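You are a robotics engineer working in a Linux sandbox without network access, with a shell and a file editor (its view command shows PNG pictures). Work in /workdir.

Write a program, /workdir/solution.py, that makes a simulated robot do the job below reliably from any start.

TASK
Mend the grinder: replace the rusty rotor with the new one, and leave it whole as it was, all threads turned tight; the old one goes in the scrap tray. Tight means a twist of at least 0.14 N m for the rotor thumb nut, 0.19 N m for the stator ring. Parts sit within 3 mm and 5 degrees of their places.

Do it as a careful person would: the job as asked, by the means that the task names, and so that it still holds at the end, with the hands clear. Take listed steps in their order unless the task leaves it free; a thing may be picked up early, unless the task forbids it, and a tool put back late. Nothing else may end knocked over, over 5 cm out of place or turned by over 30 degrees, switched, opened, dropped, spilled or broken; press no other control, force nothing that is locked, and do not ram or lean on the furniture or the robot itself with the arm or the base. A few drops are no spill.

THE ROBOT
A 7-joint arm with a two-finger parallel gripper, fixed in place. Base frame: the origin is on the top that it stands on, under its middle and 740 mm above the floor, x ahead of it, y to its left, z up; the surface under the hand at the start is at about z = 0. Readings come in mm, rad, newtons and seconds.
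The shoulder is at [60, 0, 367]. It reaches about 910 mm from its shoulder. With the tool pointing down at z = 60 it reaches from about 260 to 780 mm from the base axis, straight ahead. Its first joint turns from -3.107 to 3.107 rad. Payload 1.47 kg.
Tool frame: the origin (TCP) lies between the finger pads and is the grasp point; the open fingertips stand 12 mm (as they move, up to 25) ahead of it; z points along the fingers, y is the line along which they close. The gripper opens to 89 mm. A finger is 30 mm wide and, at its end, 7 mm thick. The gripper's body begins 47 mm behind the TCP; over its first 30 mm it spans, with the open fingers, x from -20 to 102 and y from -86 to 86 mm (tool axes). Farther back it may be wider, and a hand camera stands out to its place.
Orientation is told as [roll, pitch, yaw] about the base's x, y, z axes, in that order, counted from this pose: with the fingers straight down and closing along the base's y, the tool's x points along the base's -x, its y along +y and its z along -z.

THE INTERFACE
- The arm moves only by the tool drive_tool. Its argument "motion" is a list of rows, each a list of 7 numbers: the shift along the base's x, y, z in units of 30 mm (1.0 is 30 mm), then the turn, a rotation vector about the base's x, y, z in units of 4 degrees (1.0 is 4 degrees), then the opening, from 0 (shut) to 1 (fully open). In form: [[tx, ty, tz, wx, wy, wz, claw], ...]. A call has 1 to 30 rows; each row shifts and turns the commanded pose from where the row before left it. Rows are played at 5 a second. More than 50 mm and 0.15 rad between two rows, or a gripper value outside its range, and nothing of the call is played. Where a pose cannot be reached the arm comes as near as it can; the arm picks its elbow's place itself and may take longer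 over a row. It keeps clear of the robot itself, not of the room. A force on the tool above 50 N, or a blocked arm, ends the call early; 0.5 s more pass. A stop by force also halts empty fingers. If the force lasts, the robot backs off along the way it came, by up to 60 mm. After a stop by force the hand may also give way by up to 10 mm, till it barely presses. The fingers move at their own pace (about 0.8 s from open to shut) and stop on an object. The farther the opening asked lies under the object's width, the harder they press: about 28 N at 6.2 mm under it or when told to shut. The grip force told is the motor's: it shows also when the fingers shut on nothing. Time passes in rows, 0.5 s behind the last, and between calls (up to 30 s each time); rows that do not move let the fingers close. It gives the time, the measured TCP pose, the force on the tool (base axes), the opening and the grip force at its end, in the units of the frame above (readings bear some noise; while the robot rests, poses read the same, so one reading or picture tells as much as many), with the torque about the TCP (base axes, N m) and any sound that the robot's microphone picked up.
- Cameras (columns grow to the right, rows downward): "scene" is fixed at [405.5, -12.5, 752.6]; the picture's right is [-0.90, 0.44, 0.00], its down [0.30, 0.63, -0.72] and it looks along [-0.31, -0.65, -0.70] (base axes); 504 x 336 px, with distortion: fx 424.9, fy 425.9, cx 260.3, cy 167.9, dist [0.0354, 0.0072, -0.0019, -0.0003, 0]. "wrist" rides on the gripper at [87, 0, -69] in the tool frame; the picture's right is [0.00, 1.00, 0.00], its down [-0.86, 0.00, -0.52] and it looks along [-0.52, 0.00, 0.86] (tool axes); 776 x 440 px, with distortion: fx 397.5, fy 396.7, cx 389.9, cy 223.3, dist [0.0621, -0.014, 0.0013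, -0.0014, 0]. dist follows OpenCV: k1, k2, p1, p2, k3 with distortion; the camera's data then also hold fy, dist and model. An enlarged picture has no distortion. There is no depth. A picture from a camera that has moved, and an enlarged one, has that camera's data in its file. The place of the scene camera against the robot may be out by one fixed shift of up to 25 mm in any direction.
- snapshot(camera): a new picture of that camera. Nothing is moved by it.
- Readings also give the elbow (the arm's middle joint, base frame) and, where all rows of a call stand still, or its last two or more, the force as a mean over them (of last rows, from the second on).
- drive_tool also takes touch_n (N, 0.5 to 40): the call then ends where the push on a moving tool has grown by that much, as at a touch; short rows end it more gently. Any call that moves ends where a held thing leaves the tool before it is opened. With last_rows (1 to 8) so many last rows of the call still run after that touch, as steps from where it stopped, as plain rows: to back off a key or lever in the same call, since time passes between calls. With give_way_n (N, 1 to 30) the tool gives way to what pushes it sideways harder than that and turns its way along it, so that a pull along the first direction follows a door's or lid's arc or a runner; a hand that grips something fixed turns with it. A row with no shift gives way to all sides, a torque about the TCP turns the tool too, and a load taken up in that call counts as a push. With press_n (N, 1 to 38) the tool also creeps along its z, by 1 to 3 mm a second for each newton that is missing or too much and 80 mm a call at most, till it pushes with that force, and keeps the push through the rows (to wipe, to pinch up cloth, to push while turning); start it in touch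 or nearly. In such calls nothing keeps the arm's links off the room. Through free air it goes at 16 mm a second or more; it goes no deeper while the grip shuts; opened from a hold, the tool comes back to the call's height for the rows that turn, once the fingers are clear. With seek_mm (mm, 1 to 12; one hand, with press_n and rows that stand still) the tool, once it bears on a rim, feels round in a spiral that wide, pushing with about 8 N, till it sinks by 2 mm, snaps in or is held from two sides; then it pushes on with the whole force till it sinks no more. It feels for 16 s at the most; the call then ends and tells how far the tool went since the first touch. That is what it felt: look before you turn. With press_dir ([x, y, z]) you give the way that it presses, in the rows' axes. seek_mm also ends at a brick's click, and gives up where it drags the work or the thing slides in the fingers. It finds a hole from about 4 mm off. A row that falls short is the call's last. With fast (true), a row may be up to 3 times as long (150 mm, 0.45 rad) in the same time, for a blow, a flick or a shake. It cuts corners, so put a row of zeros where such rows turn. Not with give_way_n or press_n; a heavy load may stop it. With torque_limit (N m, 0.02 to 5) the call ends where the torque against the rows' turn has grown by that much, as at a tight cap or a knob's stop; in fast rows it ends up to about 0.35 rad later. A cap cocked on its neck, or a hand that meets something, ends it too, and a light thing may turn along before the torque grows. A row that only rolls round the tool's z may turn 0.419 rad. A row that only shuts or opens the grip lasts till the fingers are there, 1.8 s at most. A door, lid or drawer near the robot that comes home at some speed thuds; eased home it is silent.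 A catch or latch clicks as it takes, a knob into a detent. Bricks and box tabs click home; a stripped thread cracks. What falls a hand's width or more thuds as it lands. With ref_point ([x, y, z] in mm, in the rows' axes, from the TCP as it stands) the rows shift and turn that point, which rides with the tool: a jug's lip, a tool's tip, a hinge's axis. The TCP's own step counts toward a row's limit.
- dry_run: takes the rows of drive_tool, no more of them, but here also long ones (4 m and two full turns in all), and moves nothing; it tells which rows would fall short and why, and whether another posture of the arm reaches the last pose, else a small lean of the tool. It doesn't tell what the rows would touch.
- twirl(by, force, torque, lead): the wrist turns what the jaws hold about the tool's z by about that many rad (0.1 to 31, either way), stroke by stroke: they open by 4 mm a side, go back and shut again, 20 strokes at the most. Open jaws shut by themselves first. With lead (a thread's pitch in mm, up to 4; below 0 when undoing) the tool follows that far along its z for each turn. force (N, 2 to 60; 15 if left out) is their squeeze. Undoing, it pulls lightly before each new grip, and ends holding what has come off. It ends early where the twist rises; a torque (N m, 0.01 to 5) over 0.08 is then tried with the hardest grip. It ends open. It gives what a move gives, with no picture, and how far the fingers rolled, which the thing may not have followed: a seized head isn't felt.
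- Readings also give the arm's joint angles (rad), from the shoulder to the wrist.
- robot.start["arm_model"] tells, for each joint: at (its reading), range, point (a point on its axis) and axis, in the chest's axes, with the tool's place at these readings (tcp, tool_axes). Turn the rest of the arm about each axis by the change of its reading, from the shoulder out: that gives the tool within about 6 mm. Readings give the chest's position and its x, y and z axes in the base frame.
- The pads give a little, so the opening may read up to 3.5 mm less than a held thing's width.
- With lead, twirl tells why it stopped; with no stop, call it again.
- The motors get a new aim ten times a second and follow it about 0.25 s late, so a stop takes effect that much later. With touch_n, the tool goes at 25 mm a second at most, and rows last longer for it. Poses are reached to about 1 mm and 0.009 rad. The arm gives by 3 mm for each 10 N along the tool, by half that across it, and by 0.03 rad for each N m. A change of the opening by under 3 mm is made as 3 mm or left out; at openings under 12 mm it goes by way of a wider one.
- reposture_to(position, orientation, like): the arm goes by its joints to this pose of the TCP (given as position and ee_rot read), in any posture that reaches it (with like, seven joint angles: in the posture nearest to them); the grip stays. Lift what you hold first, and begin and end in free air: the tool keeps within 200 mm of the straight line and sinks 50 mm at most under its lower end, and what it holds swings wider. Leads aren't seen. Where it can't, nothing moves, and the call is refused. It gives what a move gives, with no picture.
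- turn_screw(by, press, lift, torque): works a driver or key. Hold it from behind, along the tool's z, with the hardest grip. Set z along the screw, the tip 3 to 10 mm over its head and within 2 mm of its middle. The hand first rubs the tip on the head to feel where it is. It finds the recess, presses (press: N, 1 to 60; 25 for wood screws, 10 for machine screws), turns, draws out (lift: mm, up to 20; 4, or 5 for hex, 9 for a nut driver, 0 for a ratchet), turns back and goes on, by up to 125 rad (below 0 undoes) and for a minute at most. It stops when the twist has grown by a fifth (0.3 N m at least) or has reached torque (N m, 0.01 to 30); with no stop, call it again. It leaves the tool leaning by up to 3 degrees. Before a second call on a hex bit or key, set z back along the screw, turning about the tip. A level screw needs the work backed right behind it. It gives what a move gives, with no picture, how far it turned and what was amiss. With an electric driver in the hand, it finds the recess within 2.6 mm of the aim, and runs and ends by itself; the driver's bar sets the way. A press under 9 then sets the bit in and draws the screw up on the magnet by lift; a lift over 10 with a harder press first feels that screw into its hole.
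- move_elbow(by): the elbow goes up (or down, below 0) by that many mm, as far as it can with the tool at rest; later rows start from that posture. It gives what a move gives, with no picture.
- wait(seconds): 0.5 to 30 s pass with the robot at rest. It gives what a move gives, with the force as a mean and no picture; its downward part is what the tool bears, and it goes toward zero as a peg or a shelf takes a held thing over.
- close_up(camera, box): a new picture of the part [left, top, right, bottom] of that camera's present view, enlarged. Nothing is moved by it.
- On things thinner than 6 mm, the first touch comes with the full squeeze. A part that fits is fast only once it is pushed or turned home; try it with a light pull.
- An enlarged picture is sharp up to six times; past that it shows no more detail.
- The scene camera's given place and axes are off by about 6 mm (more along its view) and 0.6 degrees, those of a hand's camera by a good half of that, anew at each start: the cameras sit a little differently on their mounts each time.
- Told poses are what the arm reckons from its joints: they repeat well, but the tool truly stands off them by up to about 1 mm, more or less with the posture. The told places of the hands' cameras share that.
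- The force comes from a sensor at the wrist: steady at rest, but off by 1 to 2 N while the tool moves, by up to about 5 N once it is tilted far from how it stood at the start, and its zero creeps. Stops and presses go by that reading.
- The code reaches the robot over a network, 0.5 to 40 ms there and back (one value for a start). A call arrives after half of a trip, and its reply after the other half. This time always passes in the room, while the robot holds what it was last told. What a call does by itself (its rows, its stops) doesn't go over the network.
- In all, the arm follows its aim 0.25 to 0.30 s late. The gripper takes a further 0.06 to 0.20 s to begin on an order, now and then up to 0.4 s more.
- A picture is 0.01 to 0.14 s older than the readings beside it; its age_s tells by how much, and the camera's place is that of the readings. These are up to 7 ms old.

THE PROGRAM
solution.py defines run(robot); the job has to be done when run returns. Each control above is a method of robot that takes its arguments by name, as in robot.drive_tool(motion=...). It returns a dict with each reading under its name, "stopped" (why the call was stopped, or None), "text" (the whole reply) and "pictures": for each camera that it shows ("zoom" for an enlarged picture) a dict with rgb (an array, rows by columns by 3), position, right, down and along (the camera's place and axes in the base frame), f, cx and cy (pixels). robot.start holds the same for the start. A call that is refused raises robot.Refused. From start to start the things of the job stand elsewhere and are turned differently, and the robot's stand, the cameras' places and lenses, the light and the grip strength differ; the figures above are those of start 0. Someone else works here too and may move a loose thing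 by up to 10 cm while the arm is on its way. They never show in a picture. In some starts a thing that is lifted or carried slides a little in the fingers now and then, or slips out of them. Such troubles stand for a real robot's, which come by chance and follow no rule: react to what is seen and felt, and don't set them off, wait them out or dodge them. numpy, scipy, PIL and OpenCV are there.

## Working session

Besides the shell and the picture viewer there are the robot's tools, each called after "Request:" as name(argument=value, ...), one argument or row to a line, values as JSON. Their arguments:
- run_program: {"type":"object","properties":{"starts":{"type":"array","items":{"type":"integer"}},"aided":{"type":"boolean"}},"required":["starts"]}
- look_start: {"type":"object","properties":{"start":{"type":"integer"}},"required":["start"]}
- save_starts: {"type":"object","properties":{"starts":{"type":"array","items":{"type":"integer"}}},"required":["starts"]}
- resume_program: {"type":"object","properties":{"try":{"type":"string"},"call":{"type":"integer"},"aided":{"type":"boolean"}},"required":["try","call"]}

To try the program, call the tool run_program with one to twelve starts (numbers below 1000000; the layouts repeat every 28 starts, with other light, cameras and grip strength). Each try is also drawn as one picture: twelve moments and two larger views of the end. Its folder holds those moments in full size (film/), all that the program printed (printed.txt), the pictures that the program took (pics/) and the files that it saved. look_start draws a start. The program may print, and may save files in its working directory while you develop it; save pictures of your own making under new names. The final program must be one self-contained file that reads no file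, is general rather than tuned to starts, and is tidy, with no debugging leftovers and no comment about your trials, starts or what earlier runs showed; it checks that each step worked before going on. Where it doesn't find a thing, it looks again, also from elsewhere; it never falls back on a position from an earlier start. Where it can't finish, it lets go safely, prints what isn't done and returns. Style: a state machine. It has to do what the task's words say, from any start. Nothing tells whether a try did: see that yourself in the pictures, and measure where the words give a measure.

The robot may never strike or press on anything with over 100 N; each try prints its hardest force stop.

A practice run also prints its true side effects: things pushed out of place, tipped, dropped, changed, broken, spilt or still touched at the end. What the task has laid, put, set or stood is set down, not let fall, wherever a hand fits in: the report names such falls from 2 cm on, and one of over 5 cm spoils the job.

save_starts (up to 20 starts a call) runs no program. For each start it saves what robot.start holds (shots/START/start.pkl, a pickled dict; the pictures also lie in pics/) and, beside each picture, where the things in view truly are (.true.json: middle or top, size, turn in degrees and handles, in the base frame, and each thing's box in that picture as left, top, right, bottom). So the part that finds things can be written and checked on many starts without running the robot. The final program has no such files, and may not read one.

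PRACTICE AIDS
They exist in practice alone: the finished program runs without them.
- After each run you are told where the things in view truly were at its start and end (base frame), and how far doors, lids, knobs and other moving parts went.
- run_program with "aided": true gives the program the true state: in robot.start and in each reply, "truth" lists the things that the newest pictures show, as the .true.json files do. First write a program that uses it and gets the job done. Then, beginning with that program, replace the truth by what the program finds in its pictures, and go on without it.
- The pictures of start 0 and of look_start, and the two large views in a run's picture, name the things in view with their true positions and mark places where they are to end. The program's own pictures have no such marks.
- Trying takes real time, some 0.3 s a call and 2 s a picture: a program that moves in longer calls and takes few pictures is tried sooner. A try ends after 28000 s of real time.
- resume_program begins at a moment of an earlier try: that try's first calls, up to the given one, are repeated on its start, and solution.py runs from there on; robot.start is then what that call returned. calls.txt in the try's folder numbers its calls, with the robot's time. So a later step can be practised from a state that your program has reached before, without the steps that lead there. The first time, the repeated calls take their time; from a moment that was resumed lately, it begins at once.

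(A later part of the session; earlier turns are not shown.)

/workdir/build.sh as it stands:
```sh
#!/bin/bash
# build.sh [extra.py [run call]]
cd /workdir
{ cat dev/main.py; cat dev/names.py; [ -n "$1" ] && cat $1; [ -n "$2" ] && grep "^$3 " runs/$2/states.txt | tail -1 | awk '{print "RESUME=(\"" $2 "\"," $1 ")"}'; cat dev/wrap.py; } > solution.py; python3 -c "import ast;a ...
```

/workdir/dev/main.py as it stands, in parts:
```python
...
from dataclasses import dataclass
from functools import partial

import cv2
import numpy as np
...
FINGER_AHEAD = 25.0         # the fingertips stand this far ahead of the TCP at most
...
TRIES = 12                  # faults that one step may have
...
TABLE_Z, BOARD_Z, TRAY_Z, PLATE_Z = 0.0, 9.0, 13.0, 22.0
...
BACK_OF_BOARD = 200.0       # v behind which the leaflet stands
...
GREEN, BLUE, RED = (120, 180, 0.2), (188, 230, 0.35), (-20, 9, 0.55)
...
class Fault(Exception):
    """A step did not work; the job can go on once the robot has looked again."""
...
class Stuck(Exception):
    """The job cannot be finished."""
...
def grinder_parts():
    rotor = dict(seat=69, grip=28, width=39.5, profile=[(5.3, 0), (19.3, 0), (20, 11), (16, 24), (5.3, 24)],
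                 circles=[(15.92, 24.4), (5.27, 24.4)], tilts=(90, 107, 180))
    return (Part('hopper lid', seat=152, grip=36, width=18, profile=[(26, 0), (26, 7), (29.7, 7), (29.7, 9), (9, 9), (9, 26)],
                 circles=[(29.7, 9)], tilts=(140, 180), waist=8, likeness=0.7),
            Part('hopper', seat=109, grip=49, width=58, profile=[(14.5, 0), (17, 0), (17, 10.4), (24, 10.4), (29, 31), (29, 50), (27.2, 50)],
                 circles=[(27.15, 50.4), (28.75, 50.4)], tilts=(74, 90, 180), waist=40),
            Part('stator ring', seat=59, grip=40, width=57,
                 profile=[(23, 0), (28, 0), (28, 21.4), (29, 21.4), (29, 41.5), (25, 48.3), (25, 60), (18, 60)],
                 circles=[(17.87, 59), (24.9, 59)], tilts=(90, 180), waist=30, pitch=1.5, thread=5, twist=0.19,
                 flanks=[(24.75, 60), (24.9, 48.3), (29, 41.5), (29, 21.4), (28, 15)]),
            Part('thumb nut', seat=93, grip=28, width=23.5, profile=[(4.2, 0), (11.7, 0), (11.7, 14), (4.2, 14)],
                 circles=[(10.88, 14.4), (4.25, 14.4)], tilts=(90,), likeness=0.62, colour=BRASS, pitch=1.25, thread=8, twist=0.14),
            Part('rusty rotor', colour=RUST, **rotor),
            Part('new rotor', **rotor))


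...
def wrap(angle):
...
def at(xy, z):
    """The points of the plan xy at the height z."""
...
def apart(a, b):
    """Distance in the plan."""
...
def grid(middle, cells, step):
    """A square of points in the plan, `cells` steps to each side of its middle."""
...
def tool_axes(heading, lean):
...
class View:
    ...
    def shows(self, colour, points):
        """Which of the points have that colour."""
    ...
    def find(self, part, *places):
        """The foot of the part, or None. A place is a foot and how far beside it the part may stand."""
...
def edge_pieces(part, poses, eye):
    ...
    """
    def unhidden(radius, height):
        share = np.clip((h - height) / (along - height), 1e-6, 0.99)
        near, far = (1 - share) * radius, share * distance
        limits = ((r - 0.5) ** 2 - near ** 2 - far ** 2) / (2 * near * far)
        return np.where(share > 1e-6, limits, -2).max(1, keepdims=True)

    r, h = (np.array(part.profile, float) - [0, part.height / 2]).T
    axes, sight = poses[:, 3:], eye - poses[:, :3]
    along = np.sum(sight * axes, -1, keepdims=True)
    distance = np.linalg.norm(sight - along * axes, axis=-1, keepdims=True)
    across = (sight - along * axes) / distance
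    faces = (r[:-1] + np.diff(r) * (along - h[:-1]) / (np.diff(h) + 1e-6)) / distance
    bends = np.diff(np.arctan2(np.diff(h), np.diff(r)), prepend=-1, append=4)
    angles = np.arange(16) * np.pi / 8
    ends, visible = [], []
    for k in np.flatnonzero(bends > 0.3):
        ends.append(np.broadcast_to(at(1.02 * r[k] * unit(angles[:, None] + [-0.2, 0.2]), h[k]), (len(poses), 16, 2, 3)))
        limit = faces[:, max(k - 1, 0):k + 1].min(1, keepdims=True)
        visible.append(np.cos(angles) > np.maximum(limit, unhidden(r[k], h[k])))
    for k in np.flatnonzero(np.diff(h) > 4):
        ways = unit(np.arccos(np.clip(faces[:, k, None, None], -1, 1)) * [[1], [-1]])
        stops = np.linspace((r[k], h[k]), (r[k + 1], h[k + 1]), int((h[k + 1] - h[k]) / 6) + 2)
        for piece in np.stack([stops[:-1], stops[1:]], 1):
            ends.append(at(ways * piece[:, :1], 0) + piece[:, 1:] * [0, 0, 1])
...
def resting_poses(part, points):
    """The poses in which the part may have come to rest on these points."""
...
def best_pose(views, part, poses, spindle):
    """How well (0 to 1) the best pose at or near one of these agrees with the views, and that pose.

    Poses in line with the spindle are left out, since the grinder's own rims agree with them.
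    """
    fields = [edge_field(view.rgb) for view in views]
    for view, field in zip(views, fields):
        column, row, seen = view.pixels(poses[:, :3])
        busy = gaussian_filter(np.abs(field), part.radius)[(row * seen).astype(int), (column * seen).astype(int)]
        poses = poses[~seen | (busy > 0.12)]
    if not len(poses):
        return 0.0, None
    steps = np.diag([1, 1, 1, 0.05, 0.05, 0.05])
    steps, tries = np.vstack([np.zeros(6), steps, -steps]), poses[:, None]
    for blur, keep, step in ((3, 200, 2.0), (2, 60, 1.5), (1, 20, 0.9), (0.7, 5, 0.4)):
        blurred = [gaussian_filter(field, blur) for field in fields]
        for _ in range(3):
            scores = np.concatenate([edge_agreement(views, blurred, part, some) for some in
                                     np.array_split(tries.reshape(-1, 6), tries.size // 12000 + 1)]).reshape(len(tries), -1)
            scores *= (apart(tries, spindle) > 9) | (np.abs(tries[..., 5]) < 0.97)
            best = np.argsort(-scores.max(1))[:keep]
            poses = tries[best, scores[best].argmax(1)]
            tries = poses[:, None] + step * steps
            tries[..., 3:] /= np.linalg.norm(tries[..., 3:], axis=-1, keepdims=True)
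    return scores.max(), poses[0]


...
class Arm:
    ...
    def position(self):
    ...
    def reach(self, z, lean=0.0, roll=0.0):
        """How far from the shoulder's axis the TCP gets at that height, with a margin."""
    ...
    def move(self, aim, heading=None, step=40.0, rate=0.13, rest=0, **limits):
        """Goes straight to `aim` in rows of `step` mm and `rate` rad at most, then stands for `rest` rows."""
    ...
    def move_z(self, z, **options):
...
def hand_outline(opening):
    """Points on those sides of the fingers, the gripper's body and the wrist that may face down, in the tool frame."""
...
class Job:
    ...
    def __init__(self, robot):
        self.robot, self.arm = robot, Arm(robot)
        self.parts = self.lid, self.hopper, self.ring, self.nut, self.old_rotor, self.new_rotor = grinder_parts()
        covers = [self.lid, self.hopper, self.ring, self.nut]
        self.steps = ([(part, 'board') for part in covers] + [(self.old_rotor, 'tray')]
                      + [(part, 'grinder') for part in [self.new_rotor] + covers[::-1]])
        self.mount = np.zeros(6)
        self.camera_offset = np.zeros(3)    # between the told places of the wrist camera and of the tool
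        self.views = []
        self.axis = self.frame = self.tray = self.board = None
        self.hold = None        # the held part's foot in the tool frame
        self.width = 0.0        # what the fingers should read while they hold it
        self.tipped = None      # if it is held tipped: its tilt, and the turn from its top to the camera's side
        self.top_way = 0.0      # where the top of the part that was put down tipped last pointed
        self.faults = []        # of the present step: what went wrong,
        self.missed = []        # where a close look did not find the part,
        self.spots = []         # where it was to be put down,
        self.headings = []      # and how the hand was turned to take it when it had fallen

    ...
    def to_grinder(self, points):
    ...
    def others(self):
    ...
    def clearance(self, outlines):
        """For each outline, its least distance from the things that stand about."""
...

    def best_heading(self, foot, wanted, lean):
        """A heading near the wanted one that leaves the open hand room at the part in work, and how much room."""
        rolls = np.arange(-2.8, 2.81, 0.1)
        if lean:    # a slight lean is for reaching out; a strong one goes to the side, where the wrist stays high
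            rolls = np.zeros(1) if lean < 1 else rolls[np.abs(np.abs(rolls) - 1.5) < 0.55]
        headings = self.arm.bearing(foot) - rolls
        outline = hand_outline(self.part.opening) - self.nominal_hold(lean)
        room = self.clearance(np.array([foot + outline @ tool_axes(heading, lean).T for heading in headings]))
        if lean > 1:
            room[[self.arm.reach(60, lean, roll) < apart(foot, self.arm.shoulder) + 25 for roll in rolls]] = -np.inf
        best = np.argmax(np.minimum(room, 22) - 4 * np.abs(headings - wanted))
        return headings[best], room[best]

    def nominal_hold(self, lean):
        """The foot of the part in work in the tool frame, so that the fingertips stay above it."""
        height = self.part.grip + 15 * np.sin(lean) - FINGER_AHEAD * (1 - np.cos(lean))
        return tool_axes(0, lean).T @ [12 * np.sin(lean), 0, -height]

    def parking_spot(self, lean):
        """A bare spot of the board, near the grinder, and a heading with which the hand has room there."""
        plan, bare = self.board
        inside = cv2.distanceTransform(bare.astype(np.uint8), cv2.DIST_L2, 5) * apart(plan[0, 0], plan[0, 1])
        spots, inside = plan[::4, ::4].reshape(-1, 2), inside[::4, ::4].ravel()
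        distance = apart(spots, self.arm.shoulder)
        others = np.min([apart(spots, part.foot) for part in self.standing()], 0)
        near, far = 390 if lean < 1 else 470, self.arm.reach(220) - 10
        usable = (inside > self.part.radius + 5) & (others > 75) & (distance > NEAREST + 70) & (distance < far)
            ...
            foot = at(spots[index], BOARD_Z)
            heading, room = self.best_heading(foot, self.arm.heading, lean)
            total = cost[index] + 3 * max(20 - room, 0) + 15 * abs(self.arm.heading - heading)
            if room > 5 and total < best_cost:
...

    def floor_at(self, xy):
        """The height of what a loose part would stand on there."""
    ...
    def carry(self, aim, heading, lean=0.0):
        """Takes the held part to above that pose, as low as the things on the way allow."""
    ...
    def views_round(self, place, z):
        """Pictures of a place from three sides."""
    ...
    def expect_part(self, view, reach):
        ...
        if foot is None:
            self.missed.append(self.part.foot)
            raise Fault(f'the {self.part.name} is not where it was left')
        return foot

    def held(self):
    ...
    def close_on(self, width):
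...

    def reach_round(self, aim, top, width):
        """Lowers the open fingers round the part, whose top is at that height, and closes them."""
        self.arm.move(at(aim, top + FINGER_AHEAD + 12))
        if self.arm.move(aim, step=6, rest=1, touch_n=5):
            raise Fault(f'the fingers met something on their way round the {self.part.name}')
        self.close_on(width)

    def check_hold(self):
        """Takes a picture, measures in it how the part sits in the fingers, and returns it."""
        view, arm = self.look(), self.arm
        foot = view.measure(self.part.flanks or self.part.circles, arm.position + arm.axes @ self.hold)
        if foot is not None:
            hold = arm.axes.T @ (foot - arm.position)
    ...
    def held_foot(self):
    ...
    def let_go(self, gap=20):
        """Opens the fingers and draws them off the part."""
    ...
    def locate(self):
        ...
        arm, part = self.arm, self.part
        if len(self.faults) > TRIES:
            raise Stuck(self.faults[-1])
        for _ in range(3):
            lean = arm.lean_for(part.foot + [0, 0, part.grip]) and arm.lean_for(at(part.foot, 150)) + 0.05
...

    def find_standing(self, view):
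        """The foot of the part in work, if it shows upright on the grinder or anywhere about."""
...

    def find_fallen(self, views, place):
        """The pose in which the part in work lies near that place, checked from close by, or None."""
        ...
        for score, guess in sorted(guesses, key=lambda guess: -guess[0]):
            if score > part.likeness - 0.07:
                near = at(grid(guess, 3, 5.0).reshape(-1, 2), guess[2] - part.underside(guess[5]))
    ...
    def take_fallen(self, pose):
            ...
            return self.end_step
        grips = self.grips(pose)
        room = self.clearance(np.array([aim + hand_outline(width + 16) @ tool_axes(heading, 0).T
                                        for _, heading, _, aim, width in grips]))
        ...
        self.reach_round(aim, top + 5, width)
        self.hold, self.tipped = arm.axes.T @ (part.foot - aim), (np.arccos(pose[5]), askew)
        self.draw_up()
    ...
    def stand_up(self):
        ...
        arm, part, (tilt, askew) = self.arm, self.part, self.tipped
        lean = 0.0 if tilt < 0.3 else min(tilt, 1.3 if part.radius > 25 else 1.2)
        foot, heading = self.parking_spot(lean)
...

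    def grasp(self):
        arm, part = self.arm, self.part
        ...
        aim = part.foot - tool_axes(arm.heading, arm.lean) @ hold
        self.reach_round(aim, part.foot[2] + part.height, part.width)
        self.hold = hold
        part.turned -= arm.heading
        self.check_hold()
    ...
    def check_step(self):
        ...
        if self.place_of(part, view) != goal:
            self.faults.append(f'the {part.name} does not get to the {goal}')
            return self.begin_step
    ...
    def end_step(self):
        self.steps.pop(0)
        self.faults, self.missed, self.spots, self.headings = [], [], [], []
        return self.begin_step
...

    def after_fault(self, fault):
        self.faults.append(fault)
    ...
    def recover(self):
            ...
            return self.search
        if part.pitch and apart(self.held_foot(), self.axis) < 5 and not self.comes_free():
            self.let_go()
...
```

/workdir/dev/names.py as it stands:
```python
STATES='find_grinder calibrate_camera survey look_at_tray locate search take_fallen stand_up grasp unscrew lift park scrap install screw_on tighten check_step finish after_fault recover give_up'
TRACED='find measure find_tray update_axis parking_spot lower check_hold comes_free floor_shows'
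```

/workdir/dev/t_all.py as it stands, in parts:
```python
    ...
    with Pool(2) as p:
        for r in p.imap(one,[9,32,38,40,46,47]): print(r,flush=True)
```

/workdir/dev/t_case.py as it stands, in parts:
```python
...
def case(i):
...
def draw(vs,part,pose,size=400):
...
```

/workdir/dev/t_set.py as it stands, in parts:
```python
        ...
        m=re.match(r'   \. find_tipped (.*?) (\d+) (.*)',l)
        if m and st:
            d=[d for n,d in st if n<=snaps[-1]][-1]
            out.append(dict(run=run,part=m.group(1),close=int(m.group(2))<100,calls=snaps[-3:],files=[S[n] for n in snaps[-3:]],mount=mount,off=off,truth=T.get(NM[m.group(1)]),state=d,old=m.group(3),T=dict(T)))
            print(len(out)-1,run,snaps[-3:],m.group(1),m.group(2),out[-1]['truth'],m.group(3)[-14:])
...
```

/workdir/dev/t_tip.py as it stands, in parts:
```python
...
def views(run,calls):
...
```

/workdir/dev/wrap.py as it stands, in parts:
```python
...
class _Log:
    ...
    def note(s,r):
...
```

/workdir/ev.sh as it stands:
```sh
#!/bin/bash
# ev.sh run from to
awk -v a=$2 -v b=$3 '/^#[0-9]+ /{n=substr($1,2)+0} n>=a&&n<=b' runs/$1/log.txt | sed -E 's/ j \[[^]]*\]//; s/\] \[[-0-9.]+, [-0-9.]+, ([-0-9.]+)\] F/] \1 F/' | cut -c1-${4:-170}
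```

```bash
cd /workdir && ./ev.sh 032_start18 62 74 150 | grep -v settle | cut -c1-140; echo ...; ./ev.sh 032_start15 386 397 150 | grep -v settle; ./ev.sh 032_start15 424 439 150 | grep -v settle| grep -v best_; echo ...;  ./ev.sh 032_start15 548 580 150 | grep -E "find |~|==|touch"
```

```text
#62 dr2 t85 [329.1, -619.1, 203.7] 2.374 F [0.2, 0.0, -0.1] Tz 0.0 w 75.6 0 
#63 dr3 t86 [329.4, -618.1, 90.7] 2.374 F [-0.1, -0.2, -0.7] Tz 0.0 w 75.6 0 
#64 dr10 t89 [329.1, -618.7, 37.8] 2.374 F [0.1, -0.2, -0.3] Tz 0.0 w 75.6 0 
#65 dr1 t91 [329.1, -618.6, 37.8] 2.374 F [0.1, -0.2, -0.25] Tz 0.0 w 58.7 28 
#66 dr2 t92 [329.2, -618.8, 45.4] 2.374 F [0.2, -0.2, -0.6] Tz 0.0 w 58.7 28 
      ~ hopper lid [327.0, -617.0, 32.0] tilt 142 yaw -98.0 rel [-2.2, 1.8, -13.4]
== stand_up [hopper lid]
   . parking_spot 1.30 -> ([320.07, -354.17, 9.0], -2.04) 
#67 dr30 t99 [332.0, -378.6, 66.0] -2.285 F [0.1, 0.3, -0.6] Tz 0.0 w 58.7 28 
      ~ hopper lid [330.0, -381.0, 52.0] tilt 142 yaw -5.0 rel [-2.0, -2.4, -14.0]
#68 dr3 t100 [325.5, -343.9, 65.9] -2.033 F [0.4, -0.1, -0.6] Tz 0.0 w 58.7 28 
      ~ hopper lid [324.0, -347.0, 52.0] tilt 142 yaw 10.0 rel [-1.5, -3.1, -13.9]
#69 dr14 t103 [326.0, -343.9, 37.9] -2.035 F [0.5, 0.0, 0.1] Tz 0.0 w 58.7 28 stopped in row 12: touch
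      ~ hopper lid [325.0, -347.0, 24.0] tilt 142 yaw 10.0 rel [-1.0, -3.1, -13.9]
#70 dr1 t104 [326.0, -343.9, 37.8] -2.033 F [0.32, -0.01, -0.18] Tz 0.0 w 79.2 0 
      ~ hopper lid [323.0, -346.0, 24.0] tilt 142 yaw 8.0 rel [-3.0, -2.1, -13.8]
#71 dr3 t105 [325.1, -344.4, 82.8] -2.033 F [0.4, 0.0, -0.2] Tz 0.01 w 79.2 0 
== locate [hopper lid]
#72 dr4 t107 [325.2, -343.2, 206.5] -2.035 F [0.4, -0.2, -0.3] Tz 0.01 w 38.0 0 
#73 dr7 t109 [320.0, -354.1, 206.2] -2.875 F [-0.1, 0.1, -0.4] Tz 0.0 w 38.0 0 
#74 dr4 t110 [320.5, -354.1, 119.8] -2.875 F [0.1, -0.1, -0.2] Tz 0.01 w 38.0 0 
...
#386 dr2 t678 [312.1, -366.6, 147.5] -1.527 F [-0.2, -0.4, 0.3] Tz 0.02 w 39.5 0 
#387 dr2 t679 [312.4, -367.3, 73.4] -1.527 F [0.0, -0.4, 0.0] Tz 0.01 w 39.5 0 
#388 dr8 t681 [312.1, -366.4, 36.6] -1.527 F [0.0, -0.1, 0.4] Tz 0.01 w 39.5 0 
#389 dr1 t682 [312.2, -366.4, 36.5] -1.527 F [0.08, -0.17, 0.39] Tz 0.01 w 23.5 28 
#390 dr2 t683 [311.8, -366.1, 43.7] -1.527 F [-0.1, -0.2, -0.3] Tz 0.01 w 23.5 28 
      ~ rotor thumb nut [312.0, -359.0, 28.0] tilt 90 yaw -178.0 rel [0.2, 7.1, -15.7]
== stand_up [thumb nut]
   . parking_spot 1.20 -> ([352.17, -387.13, 9.0], -2.12) 
#391 dr9 t686 [358.0, -377.3, 64.1] -2.124 F [0.0, -0.1, -0.2] Tz 0.0 w 23.5 28 
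      ~ rotor thumb nut [361.0, -372.0, 49.0] tilt 90 yaw 148.0 rel [3.0, 5.3, -15.1]
#392 dr14 t689 [358.0, -377.2, 36.5] -2.122 F [-0.2, 0.4, 1.1] Tz 0.01 w 23.5 28 stopped in row 12: touch
      ~ rotor thumb nut [361.0, -372.0, 21.0] tilt 90 yaw 148.0 rel [3.0, 5.2, -15.5]
#393 dr1 t690 [358.0, -377.2, 36.4] -2.122 F [-0.09, -0.07, 0.45] Tz 0.01 w 43.7 0 
      ~ rotor thumb nut [360.0, -371.0, 21.0] tilt 90 yaw 148.0 rel [2.0, 6.2, -15.4]
#394 dr3 t691 [357.2, -377.1, 80.9] -2.122 F [0.0, 0.1, -0.2] Tz 0.01 w 43.7 0 
== locate [thumb nut]
#395 dr1 t692 [357.4, -376.5, 111.5] -2.122 F [0.0, -0.3, 0.2] Tz 0.0 w 43.7 0 
#396 dr1 t693 [352.0, -386.5, 111.7] -2.164 F [-0.2, -0.3, 0.1] Tz 0.01 w 43.7 0 
#397 dr2 t694 [351.7, -386.6, 111.8] -2.164 F [-0.27, -0.36, 0.12] Tz 0.01 w 43.7 0 
#424 dr2 t742 [356.4, -375.8, 73.9] -2.119 F [0.0, -0.2, 0.3] Tz 0.01 w 39.5 0 
#425 dr8 t744 [356.9, -376.3, 37.0] -2.119 F [-0.1, -0.1, 0.4] Tz 0.0 w 39.5 0 
#426 dr1 t745 [356.8, -376.3, 37.0] -2.119 F [-0.14, -0.06, 0.52] Tz 0.01 w 23.5 28 
#427 dr2 t746 [356.8, -375.9, 44.4] -2.119 F [-0.3, 0.0, -0.2] Tz 0.01 w 23.5 28 
      ~ rotor thumb nut [360.0, -371.0, 28.0] tilt 90 yaw 148.0 rel [3.2, 4.9, -16.4]
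== stand_up [thumb nut]
   . parking_spot 1.20 -> ([336.17, -307.13, 9.0], -1.84) 
#428 dr8 t748 [338.8, -296.0, 64.8] -1.838 F [-0.4, -0.2, -0.1] Tz 0.01 w 23.5 28 
      ~ rotor thumb nut [340.0, -290.0, 49.0] tilt 90 yaw 165.0 rel [1.2, 6.0, -15.8]
#429 dr14 t751 [338.6, -296.5, 36.9] -1.839 F [-0.2, 0.1, 0.5] Tz 0.01 w 23.5 28 stopped in row 12: touch
      ~ rotor thumb nut [340.0, -290.0, 21.0] tilt 90 yaw 165.0 rel [1.4, 6.5, -15.9]
#430 dr1 t752 [338.5, -296.5, 36.8] -1.839 F [-0.26, 0.01, 0.22] Tz 0.01 w 43.7 0 
      ~ rotor thumb nut [339.0, -290.0, 21.0] tilt 90 yaw 165.0 rel [0.5, 6.5, -15.8]
#431 dr3 t754 [338.7, -295.9, 81.7] -1.839 F [-0.2, -0.3, 0.2] Tz 0.01 w 43.7 0 
== locate [thumb nut]
#432 dr2 t755 [338.2, -295.7, 150.3] -1.839 F [0.0, 0.1, 0.5] Tz 0.0 w 43.7 0 
#433 dr4 t756 [336.3, -306.9, 150.8] -2.284 F [-0.1, 0.1, -0.1] Tz 0.0 w 43.7 0 
#434 dr2 t757 [336.3, -306.7, 111.8] -2.283 F [-0.1, -0.1, 0.3] Tz 0.0 w 43.7 0 
#435 snapshot wrist 
   . find thumb nut ([336.17, -307.13, 9.0], 30) -> [336.2, -289.79, 9.0] 
#436 dr1 t758 [335.4, -306.1, 150.8] -2.284 F [-0.2, 0.2, 0.0] Tz 0.01 w 43.7 0 
#437 dr1 t759 [335.9, -289.2, 151.0] -2.257 F [0.2, -0.1, 0.3] Tz 0.01 w 43.7 0 
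#438 dr2 t760 [335.9, -288.8, 111.0] -2.253 F [0.1, -0.3, 0.4] Tz 0.01 w 43.7 0 
#439 dr2 t760 [336.1, -290.4, 112.4] -2.255 F [-0.1, 0.0, 0.5] Tz 0.0 w 43.7 0 
...
== search [new rotor]
   . find new rotor ([280.28, -475.31, 69.0], 12) ([280.28, -475.31, 73.0], 12) ([280.28, -475.31, 77.0], 12) ([280.28, -475.31, 81.0], 12) -> [281.44
== locate [new rotor]
   . find new rotor ([281.44, -475.88, 73.0], 30) -> None 
== after_fault [new rotor] the new rotor is not where it was left
== recover [new rotor]
== search [new rotor]
   . find new rotor ([280.28, -475.31, 69.0], 12) ([280.28, -475.31, 73.0], 12) ([280.28, -475.31, 77.0], 12) ([280.28, -475.31, 81.0], 12) -> None 
   . find new rotor ([302.53, -521.22, 9.0], 250) ([302.53, -521.22, 0.0], 250) ([302.53, -521.22, 22.0], 250) -> [274.93, -395.5, 9.0] 
== locate [new rotor]
   . find new rotor ([274.93, -395.5, 9.0], 30) -> [273.86, -394.79, 9.0] 
== grasp [new rotor]
#567 dr7 t944 [275.1, -395.5, 43.7] -2.213 F [-0.6, 0.3, 2.6] Tz 0.01 w 59.9 0 stopped in row 7: touch
== after_fault [new rotor] the fingers met something on their way round the new rotor
== recover [new rotor]
      ~ stator ring [176.0, -355.0, 39.0] tilt 0 yaw -24.0 rel [-98.7, 40.3, -4.9]
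== search [new rotor]
   . find new rotor ([280.28, -475.31, 69.0], 12) ([280.28, -475.31, 73.0], 12) ([280.28, -475.31, 77.0], 12) ([280.28, -475.31, 81.0], 12) -> None 
   . find new rotor ([297.67, -438.76, 9.0], 250) ([297.67, -438.76, 0.0], 250) ([297.67, -438.76, 22.0], 250) -> [274.77, -395.23, 9.0] 
== locate [new rotor]
   . find new rotor ([274.77, -395.23, 9.0], 30) -> [273.89, -394.48, 9.0] 
== grasp [new rotor]
#579 dr7 t962 [274.2, -395.4, 43.9] -2.215 F [-0.3, 0.5, 1.3] Tz 0.0 w 59.9 0 stopped in row 7: touch
== after_fault [new rotor] the fingers met something on their way round the new rotor
== recover [new rotor]
```

```bash
cd /workdir && sed -i "s/m=re.match(r'   \\\\. find_tipped (.\*?) (\\\\d+) (.\*)',l)/m=re.match(r'   \\\\. (?:find_tipped|best_pose) (.*?) (\\\\d+) (.*)',l)/; s/close=int(m.group(2))<100/close=int(m.group(2))<(100 if 'find_t' in l else 3000)/; s/        if m and st:/        if m and st and not (out and out[-1]['run']==run and out[-1]['calls']==snaps[-3:]):/" dev/t_set.py && python3 dev/t_set.py 026_start0 027_start0 029_start0 030_start0 031_start15 031_start16 031_start18 031_start19 032_start15 032_start18 032_start19 | awk '$1>55' | grep -E "ring|rotor" | cut -c1-110 | awk 'NR%2' | head -30
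```

```text
58 032_start15 [160, 163, 166] stator ring 82376 ([308.0, -349.0, 38.0], 90.0, '180.0') .0, 0.0]) 6.8s
60 032_start15 [190, 193, 196] stator ring 73416 ([308.0, -349.0, 38.0], 90.0, '180.0') 0, 0.02]) 7.5s
62 032_start15 [212, 215, 218] stator ring 70504 ([308.0, -349.0, 38.0], 90.0, '180.0') 6, 0.29]) 7.7s
64 032_start15 [232, 236, 240] stator ring 1373 ([308.0, -349.0, 38.0], 90.0, '180.0') 0, 0.01]) 1.7s
66 032_start15 [255, 258, 261] stator ring 89460 ([308.0, -349.0, 38.0], 90.0, '180.0') 0, 0.02]) 4.9s
82 032_start18 [298, 301, 304] stator ring 101164 ([308.0, -348.0, 38.0], 90.0, '-180.0') , 0.28]) 10.7s
84 032_start18 [330, 333, 337] stator ring 1373 ([308.0, -348.0, 38.0], 90.0, '-180.0') 0, 0.05]) 1.7s
86 032_start18 [360, 363, 366] stator ring 75432 ([308.0, -348.0, 38.0], 90.0, '-180.0') 0, 0.31]) 7.9s
88 032_start18 [411, 414, 417] stator ring 78764 ([308.0, -348.0, 38.0], 90.0, '-180.0') , 0.06]) 10.4s
90 032_start18 [432, 435, 438] stator ring 75432 ([308.0, -348.0, 38.0], 90.0, '-180.0') , -0.32]) 8.8s
92 032_start18 [450, 453, 456] stator ring 1373 ([308.0, -348.0, 38.0], 90.0, '-180.0') 0, 0.03]) 1.7s
94 032_start18 [471, 474, 477] stator ring 87472 ([308.0, -348.0, 38.0], 90.0, '-180.0') 0, 0.02]) 6.3s
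96 032_start18 [502, 505, 509] stator ring 84168 ([308.0, -348.0, 38.0], 90.0, '-180.0') .1, 0.0]) 8.9s
98 032_start18 [543, 546, 550] stator ring 1373 ([308.0, -348.0, 38.0], 90.0, '-180.0') 0, 0.03]) 1.6s
100 032_start18 [573, 576, 579] stator ring 73332 ([308.0, -348.0, 38.0], 90.0, '-180.0') 0, 0.02]) 7.6s
102 032_start18 [595, 598, 601] stator ring 75432 ([308.0, -348.0, 38.0], 90.0, '-180.0') , -0.31]) 7.3s
104 032_start18 [627, 630, 633] stator ring 75432 ([308.0, -348.0, 38.0], 90.0, '-180.0') , -0.32]) 7.1s
108 032_start19 [419, 422, 425] rusty rotor 2255 ([511.0, -224.0, 21.0], 180.0, '132.0') 3, -1.0]) 1.4s
110 032_start19 [459, 462, 465] rusty rotor 2255 ([334.0, 198.0, 28.0], 107.0, '103.0') , -0.29]) 1.4s
112 032_start19 [497, 500, 503] rusty rotor 145912 ([347.0, 222.0, 28.0], 107.0, '-79.0') , -0.28]) 6.7s
114 032_start19 [516, 520, 523] rusty rotor 116840 ([347.0, 222.0, 28.0], 107.0, '-79.0') 7, 0.88]) 8.7s
116 032_start19 [536, 539, 542] rusty rotor 161966 ([347.0, 222.0, 28.0], 107.0, '-79.0') 5, -0.3]) 4.8s
118 032_start19 [554, 557, 560] rusty rotor 119324 ([347.0, 222.0, 28.0], 107.0, '-79.0') 87, 0.0]) 6.5s
120 032_start19 [573, 577, 580] rusty rotor 154422 ([347.0, 222.0, 28.0], 107.0, '-79.0') , -0.08]) 8.4s
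```

```bash
cd /workdir && grep best_pose runs/032_start19/log.txt | tail -9 | cut -c1-110; python3 - <<'EOF'
exec(open('/workdir/dev/t_case.py').read())
rows=[]
for i in (84,59,110):
    c,vs,job,part=case(i); t=time.time()
    plan=grid(c['truth'][0],2,5.0).reshape(-1,2)
    s,pose=best_pose(vs,part,resting_poses(part,at(plan,9)),job.axis); print(i,c['truth'],pose.round(2),s)
    rows.append(draw(vs,part,pose,400))
cv2.imwrite('/tmp/a.png',np.vstack(rows))
EOF
```

```text
   . best_pose rusty rotor 0 (0.00, None) 0.2s
   . best_pose rusty rotor 145912 (0.45, [346.09, 221.76, 26.33, -0.76, 0.58, -0.3]) 4.8s
   . best_pose rusty rotor 0 (0.00, None) 0.2s
   . best_pose rusty rotor 119324 (0.33, [550.23, -21.12, 46.3, 0.5, 0.87, 0.0]) 6.5s
   . best_pose rusty rotor 62100 (0.35, [525.63, -58.62, 68.0, -0.02, -0.03, -1.0]) 6.5s
   . best_pose rusty rotor 116840 (0.35, [594.17, -68.1, 41.03, 0.37, 0.46, 0.81]) 7.5s
   . best_pose rusty rotor 61548 (0.31, [532.67, -76.6, 73.03, 0.39, -0.29, 0.88]) 5.8s
   . best_pose rusty rotor 154422 (0.34, [716.21, -326.98, 30.93, -0.67, 0.74, -0.08]) 8.4s
   . best_pose rusty rotor 0 (0.00, None) 0.2s
84 ([308.0, -348.0, 38.0], 90.0, '-180.0') [ 3.080e+02 -3.475e+02  3.890e+01 -0.000e+00  1.000e+00  3.000e-02] 0.5323170737391117
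59 ([308.0, -349.0, 38.0], 90.0, '180.0') [ 3.085e+02 -3.499e+02  3.800e+01 -0.000e+00  1.000e+00  3.000e-02] 0.558214108522774
110 ([334.0, 198.0, 28.0], 107.0, '103.0') [ 3.320e+02  1.975e+02  2.823e+01  8.000e-01 -5.100e-01 -3.200e-01] 0.6093986091006155
```

View /tmp/a.png

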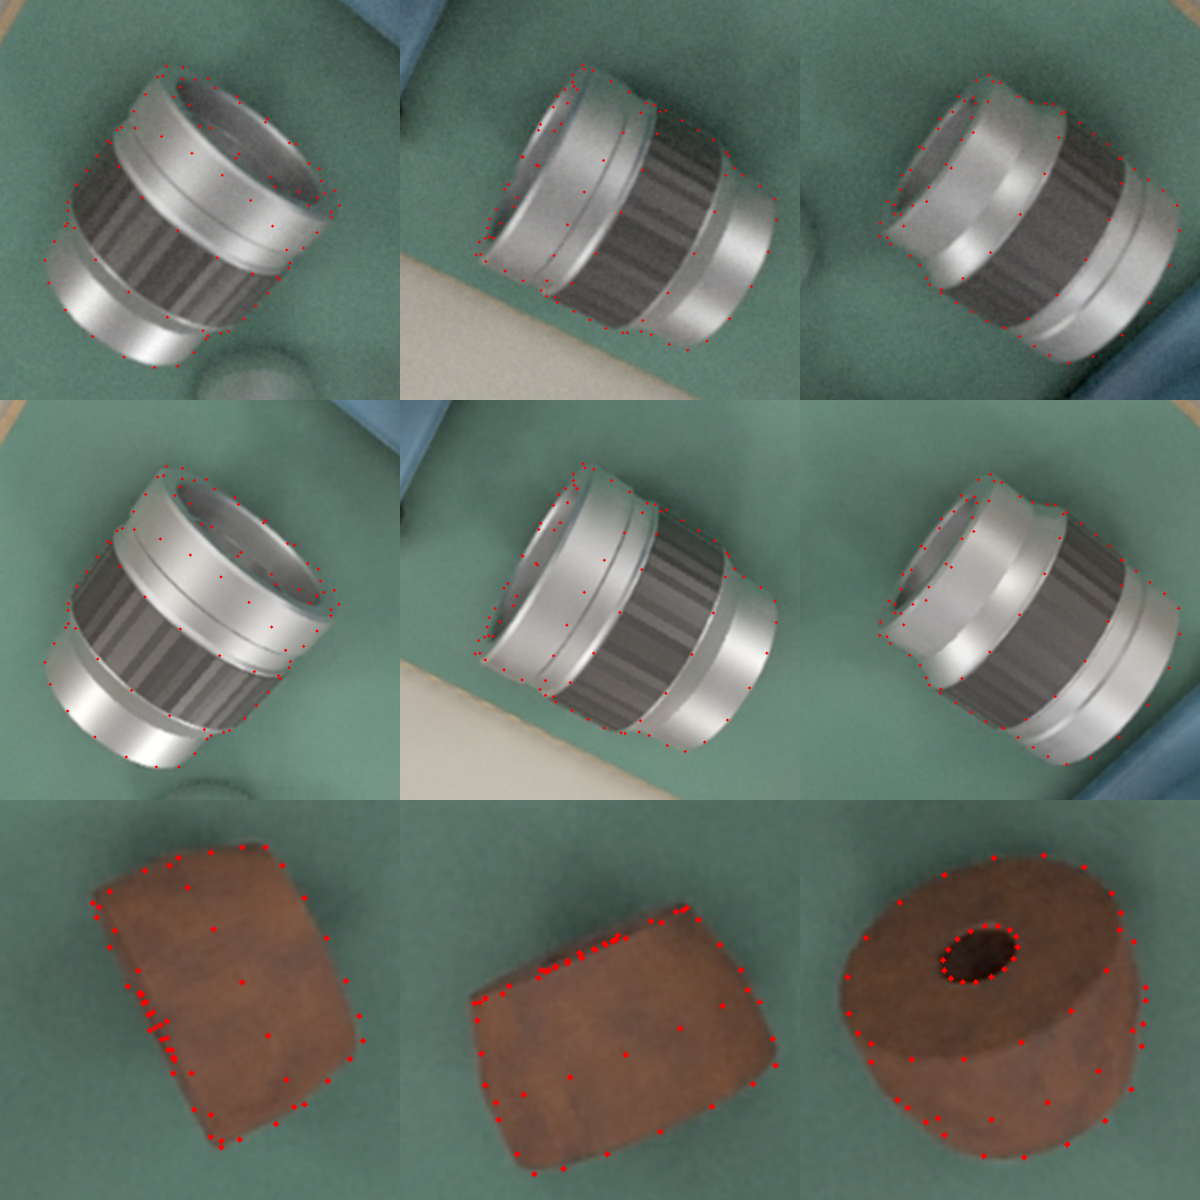

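```bash
cd /workdir && python3 - <<'EOF'
s=open('dev/main.py').read()
def rep(a,b,n=1):
    global s
    assert s.count(a)==n,(a,s.count(a)); s=s.replace(a,b)
def between(a,b,new):
    global s
    i=s.index(a); j=s.index(b,i); s=s[:i]+new+s[j:]
rep("""        share = np.clip((h - height) / (along - height), 1e-6, 0.99)
        near, far = (1 - share) * radius, share * distance
        limits = ((r - 0.5) ** 2 - near ** 2 - far ** 2) / (2 * near * far)
""","""        share = np.clip((slices - height) / (along - height), 1e-6, 0.99)
        near, far = (1 - share) * radius, share * distance
        limits = ((np.interp(slices, h, r) - 0.5) ** 2 - near ** 2 - far ** 2) / (2 * near * far)
""")
rep("""    axes, sight = poses[:, 3:], eye - poses[:, :3]
""","""    slices = np.arange(h[0] + 0.4, h[-1], 3.6)
    axes, sight = poses[:, 3:], eye - poses[:, :3]
""")
rep("np.flatnonzero(bends > 0.3)","np.flatnonzero(bends > 0.45)")
open('dev/main.py','w').write(s)
EOF
sed -i 's/\[9,32,38,40,46,47\]/[0,2,4,5,6,7,9,27,28,30,32,34,36,38,46,50,58,59,82,83,84,108,109,110,111,112,113,114]/' dev/t_all.py; OMP_NUM_THREADS=1 python3 dev/t_all.py
```

```text
 0 thumb nut   d  4 tilt  90 | 0.72 err   1.0 tilt  89 ax 308 z  21 2s
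 2 new rotor   d 32 tilt 180 | 0.94 err   1.8 tilt 176 ax 300 z  20 4s
 4 new rotor   d  6 tilt  90 | 0.76 err   0.9 tilt  90 ax 271 z  29 4s
 5 new rotor   d  3 tilt  90 | 0.80 err   1.2 tilt  90 ax 272 z  30 4s
 6 stator ring d121 tilt  90 | 0.64 err   2.1 tilt  90 ax 126 z  37 7s | 0.30 err 123.1 tilt 174 ax  44 z 121 5s
 7 stator ring d  4 tilt  90 | 0.65 err   1.8 tilt  89 ax 126 z  38 6s | 0.30 err 111.1 tilt  90 ax  33 z  96 5s
 9 hopper      d 93 tilt  74 | 0.67 err   0.6 tilt  75 ax 107 z  36 9s | 0.35 err 110.3 tilt  74 ax   5 z  76 6s
27 hopper lid  d240 tilt 142 | 0.48 err 243.1 tilt 135 ax  42 z  39 3s | 0.42 err 271.4 tilt 132 ax  36 z 142 3s
28 hopper lid  d177 tilt 142 | 0.57 err 100.6 tilt 142 ax 139 z  34 4s | 0.39 err 249.0 tilt 140 ax  22 z 139 2s
30 hopper lid  d 10 tilt 142 | 0.87 err   1.4 tilt 142 ax 233 z  23 4s
32 hopper      d 98 tilt 169 | 0.68 err   5.2 tilt 177 ax 115 z  36 8s | 0.54 err 118.5 tilt 166 ax   9 z  91 6s
34 hopper      d 39 tilt 169 | 0.61 err   4.0 tilt 177 ax 114 z  38 8s | 0.36 err 130.4 tilt  80 ax   3 z 104 6s
36 hopper      d173 tilt 169 | 0.44 err 214.3 tilt  73 ax 296 z  36 10s
38 hopper lid  d 85 tilt 142 | 0.89 err   3.3 tilt 145 ax 159 z  21 4s | 0.51 err 216.5 tilt  19 ax   1 z 170 3s
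46 hopper      d 44 tilt  74 | 0.57 err   3.2 tilt  74 ax 109 z  33 9s | 0.47 err 118.5 tilt 165 ax   9 z  92 6s
50 hopper      d  6 tilt  74 | 0.69 err   2.3 tilt  74 ax 109 z  37 8s | 0.34 err 131.2 tilt  74 ax   3 z 109 6s
58 stator ring d 52 tilt  90 | 0.66 err   1.9 tilt  89 ax 129 z  36 7s | 0.30 err 142.3 tilt  12 ax  15 z  93 5s
59 stator ring d  5 tilt  90 | 0.61 err   1.0 tilt  89 ax 128 z  38 6s | 0.25 err 133.2 tilt  90 ax  32 z 109 5s
82 stator ring d210 tilt  90 | 0.28 err 172.7 tilt  74 ax 167 z  37 8s
83 stator ring d135 tilt  90 | 0.56 err   2.6 tilt  90 ax 131 z  36 8s | 0.27 err 156.2 tilt  22 ax  18 z  92 5s
84 stator ring d  6 tilt  90 | 0.57 err   0.6 tilt  87 ax 130 z  38 6s | 0.22 err 128.0 tilt  93 ax  41 z 118 5s
108 rusty rotor d 11 tilt 180 | 0.79 err   2.3 tilt 180 ax 158 z  21 4s | 0.36 err 151.3 tilt  29 ax  19 z  73 3s
109 rusty rotor d  5 tilt 107 | 0.61 err   3.9 tilt 107 ax 329 z  25 4s
110 rusty rotor d  9 tilt 107 | 0.74 err   2.2 tilt 108 ax 331 z  28 4s
111 rusty rotor d 19 tilt 107 | 0.55 err   4.5 tilt 106 ax 342 z  24 3s
112 rusty rotor d130 tilt 107 | 0.55 err   5.7 tilt 107 ax 341 z  23 4s
113 rusty rotor d268 tilt 107 | 0.37 err 415.8 tilt  89 ax 180 z  20 5s | 0.36 err 385.1 tilt 104 ax  42 z  84 4s
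114 rusty rotor d435 tilt 107 | 0.43 err 581.1 tilt 106 ax 239 z  30 6s | 0.33 err 365.1 tilt 101 ax  20 z  75 5s
```

```bash
cd /workdir && python3 - <<'EOF'
s=open('dev/main.py').read()
def rep(a,b,n=1):
    global s
    assert s.count(a)==n,(a,s.count(a)); s=s.replace(a,b)
def between(a,b,new):
    global s
    i=s.index(a); j=s.index(b,i); s=s[:i]+new+s[j:]
rep("from functools import partial\n","from functools import partial\nfrom itertools import combinations\n")
rep("tilts=(90, 180), waist=30, pitch=1.5,","tilts=(90, 180), waist=30, likeness=0.48, pitch=1.5,")
rep("part.likeness - 0.07","part.likeness - 0.09")
between("    def best_heading(","    def nominal_hold(",'''    def best_heading(self, foot, wanted, lean, askew=0.0):
        """A heading near the wanted one that leaves the open hand room at the part in work, and how much room.

        There has to be room for the upright hand, and for the hand that leans or is turned `askew`.
        """
        rolls = np.arange(-2.8, 2.81, 0.1)
        if lean:    # a slight lean is for reaching out; a strong one goes to the side, where the wrist stays high
            rolls = np.zeros(1) if lean < 1 else rolls[np.abs(np.abs(rolls) - 1.5) < 0.55]
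        headings = self.arm.bearing(foot) - rolls
        outline = hand_outline(self.part.opening if self.hold is None else self.width + 20)
        room = np.min([self.clearance(np.array([foot + (outline - self.nominal_hold(tilt)) @ tool_axes(h + turn, tilt).T
                                                for h in headings])) for turn, tilt in {(0, 0), (askew, lean)}], 0)
        if lean > 1:
            room[[self.arm.reach(60, lean, roll) < apart(foot, self.arm.shoulder) + 25 for roll in rolls]] = -np.inf
        best = np.argmax(np.minimum(room, 22) + 5 * np.minimum(room, 5) - 4 * np.abs(headings - wanted))
        return headings[best], room[best]

''')
rep("def parking_spot(self, lean):","def parking_spot(self, lean, askew=0.0):")
rep("self.best_heading(foot, self.arm.heading, lean)","self.best_heading(foot, self.arm.heading - askew, lean, askew)")
rep("15 * abs(self.arm.heading - heading)","15 * abs(self.arm.heading - askew - heading)")
rep("""            self.missed.append(self.part.foot)
            raise Fault(f'the {self.part.name} is not where""","""            raise Fault(f'the {self.part.name} is not where""")
between("    def reach_round(","    def check_hold(",'''    def reach_round(self, aim, top, width):
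        """Lowers the open fingers round the part, whose top is at that height, and closes them."""
        arm = self.arm
        arm.move(at(aim, top + FINGER_AHEAD + 12))
        if arm.move(aim, step=6, rest=1, touch_n=5):
            if arm.position[2] > aim[2] + 5:
                raise Fault(f'the fingers met something on their way round the {self.part.name}')
            arm.move_z(arm.position[2] + 1.5)
        self.close_on(width)
        self.hold = tool_axes(arm.heading, arm.lean).T @ (self.part.foot - arm.aim)

''')
rep("""        self.reach_round(aim, part.foot[2] + part.height, part.width)
        self.hold = hold
""","""        self.reach_round(aim, part.foot[2] + part.height, part.width)
""")
rep("self.hold, self.tipped = arm.axes.T @ (part.foot - aim), (np.arccos(pose[5]), askew)","self.tipped = np.arccos(pose[5]), askew")
rep("""        if len(self.faults) > TRIES:
            raise Stuck(self.faults[-1])
        for _ in range(3):""","        for _ in range(3):")
between("    def find_standing(","    def find_fallen(",'''    def find_standing(self, views, place):
        """The foot of the part in work, if two views agree that it stands on the grinder or near that place."""
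        part, sightings = self.part, []
        areas = [(at(self.axis, part.seat + rise), 12) for rise in range(0, 13, 2)]
        for area in areas + [(at(place, z), 200) for z in (TABLE_Z, BOARD_Z, TRAY_Z, PLATE_Z)]:
            feet = [foot for view in views if (foot := view.find(part, area)) is not None]
            sightings += [(apart(one, other), (one + other) / 2) for one, other in combinations(feet, 2)]
        for spread, foot in sorted(sightings, key=lambda sighting: sighting[0]):
            on_grinder = foot[2] > PLATE_Z
            missed = sum(np.linalg.norm(foot - spot) < 10 for spot in self.missed) > on_grinder
            taken = not on_grinder and any(apart(foot, other.foot) < 25 for other in self.others())
            if spread < 3 and not missed and not taken and self.to_grinder(foot)[1] < BACK_OF_BOARD:
                return foot if on_grinder else at(foot, self.floor_at(foot))
        return None

''')
rep("""            views = []
            for view in self.views_round(place, 250):
                views.append(view)
                bare |= view.shows(GREEN, at(plan, BOARD_Z))
                if (foot := self.find_standing(view)) is not None:
                    part.foot = foot
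                    return self.locate
""","""            views = list(self.views_round(place, 250))
            bare |= np.any([view.shows(GREEN, at(plan, BOARD_Z)) for view in views], 0)
            if (foot := self.find_standing(views, place)) is not None:
                part.foot = foot
                return self.locate
""")
rep("""        grips = self.grips(pose)
""","""        self.note(f'the {part.name} does not stand up')
        grips = self.grips(pose)
""")
between("        lean = 0.0 if tilt < 0.3","    def grasp(self):",'''        lean = 0.0 if askew or tilt < 0.3 else min(tilt, 1.3 if part.radius > 25 else 1.2)
        foot, heading = self.parking_spot(lean, askew)
        aim, bearing = foot - tool_axes(heading, lean) @ self.nominal_hold(lean), arm.bearing(foot)
        self.carry(aim, bearing - np.clip(wrap(bearing - heading - askew), -2.8, 2.8))
        if lean:
            self.carry(aim, heading, lean)
        if not arm.move_z(BOARD_Z + 15, step=3, touch_n=3) or not self.held():
            raise Fault(f'the {part.name} did not come down on the board')
        self.let_go()
        part.foot, self.top_way = foot, heading
        return self.search

''')
rep("self.faults.append(f'the {part.name} does not get to the {goal}')","self.note(f'the {part.name} does not get to the {goal}')")
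between("    def after_fault(","        if part.pitch and apart(self.held_foot()",'''    def note(self, fault):
        """Counts a fault of the present step. A held part gets a few more chances to be put down."""
        self.faults += 1
        if self.faults > TRIES + (0 if self.hold is None else 3):
            raise Stuck(fault)

    def after_fault(self, fault):
        self.note(fault)
        return self.find_grinder if self.board is None else self.recover

    def recover(self):
        """Frees the hand, so that the part in work can be taken anew."""
        part = self.part
        if self.hold is None:
            self.missed.append(part.foot)
        if self.hold is None or not self.held():
            self.let_go()
            return self.search
''')
rep("self.faults = []        # of the present step: what went wrong,","self.faults = 0         # of the present step: how often something went wrong,")
rep("# where a close look did not find the part,","# where the part was sought or reached for in vain,")
rep("self.spots, self.headings = [], [], [], []","self.spots, self.headings = 0, [], [], []")
open('dev/main.py','w').write(s)
EOF
sed -i "s/^TRACED='find /TRACED='expect_part find_standing /" dev/names.py
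python3 - <<'EOF'
exec(open('/workdir/dev/t_case.py').read())
for i in (0,2,58,83,84,108,46):
    c,vs,job,part=case(i); t=time.time(); job.missed=[]
    print(i,part.name,job.find_standing(vs,c['truth'][0]),round(time.time()-t,1),end=' | ')
    for p in job.others():
        job.steps.insert(0,(p,'board')); f=job.find_standing(vs,c['truth'][0]); job.steps.pop(0)
        if f is not None: print(p.name,(f-p.foot).round(1),end='; ')
    print()
EOF
./build.sh dev/x_inject.py
```

```text
0 thumb nut None 1.2 | stator ring [-0.  -0.5  0. ]; new rotor [-0.3  0.8  0. ]; 
2 new rotor None 1.5 | stator ring [-0.1 -1.2  0. ]; thumb nut [1.3 0.6 0. ]; 
58 stator ring None 1.8 | thumb nut [0.2 0.6 0. ]; new rotor [-0.8 -0.2  0. ]; 
83 stator ring None 1.9 | hopper [-0.   0.7  0. ]; thumb nut [-0.  -0.1  0. ]; new rotor [-0.5 -0.4  0. ]; 
84 stator ring None 4.1 | new rotor [-0.5 -0.5  0. ]; 
108 rusty rotor None 2.5 | stator ring [-1.9 -0.5  0. ]; 
46 hopper None 2.2 | stator ring [0.3 0.7 0. ]; thumb nut [0.5 0.8 0. ]; 
```

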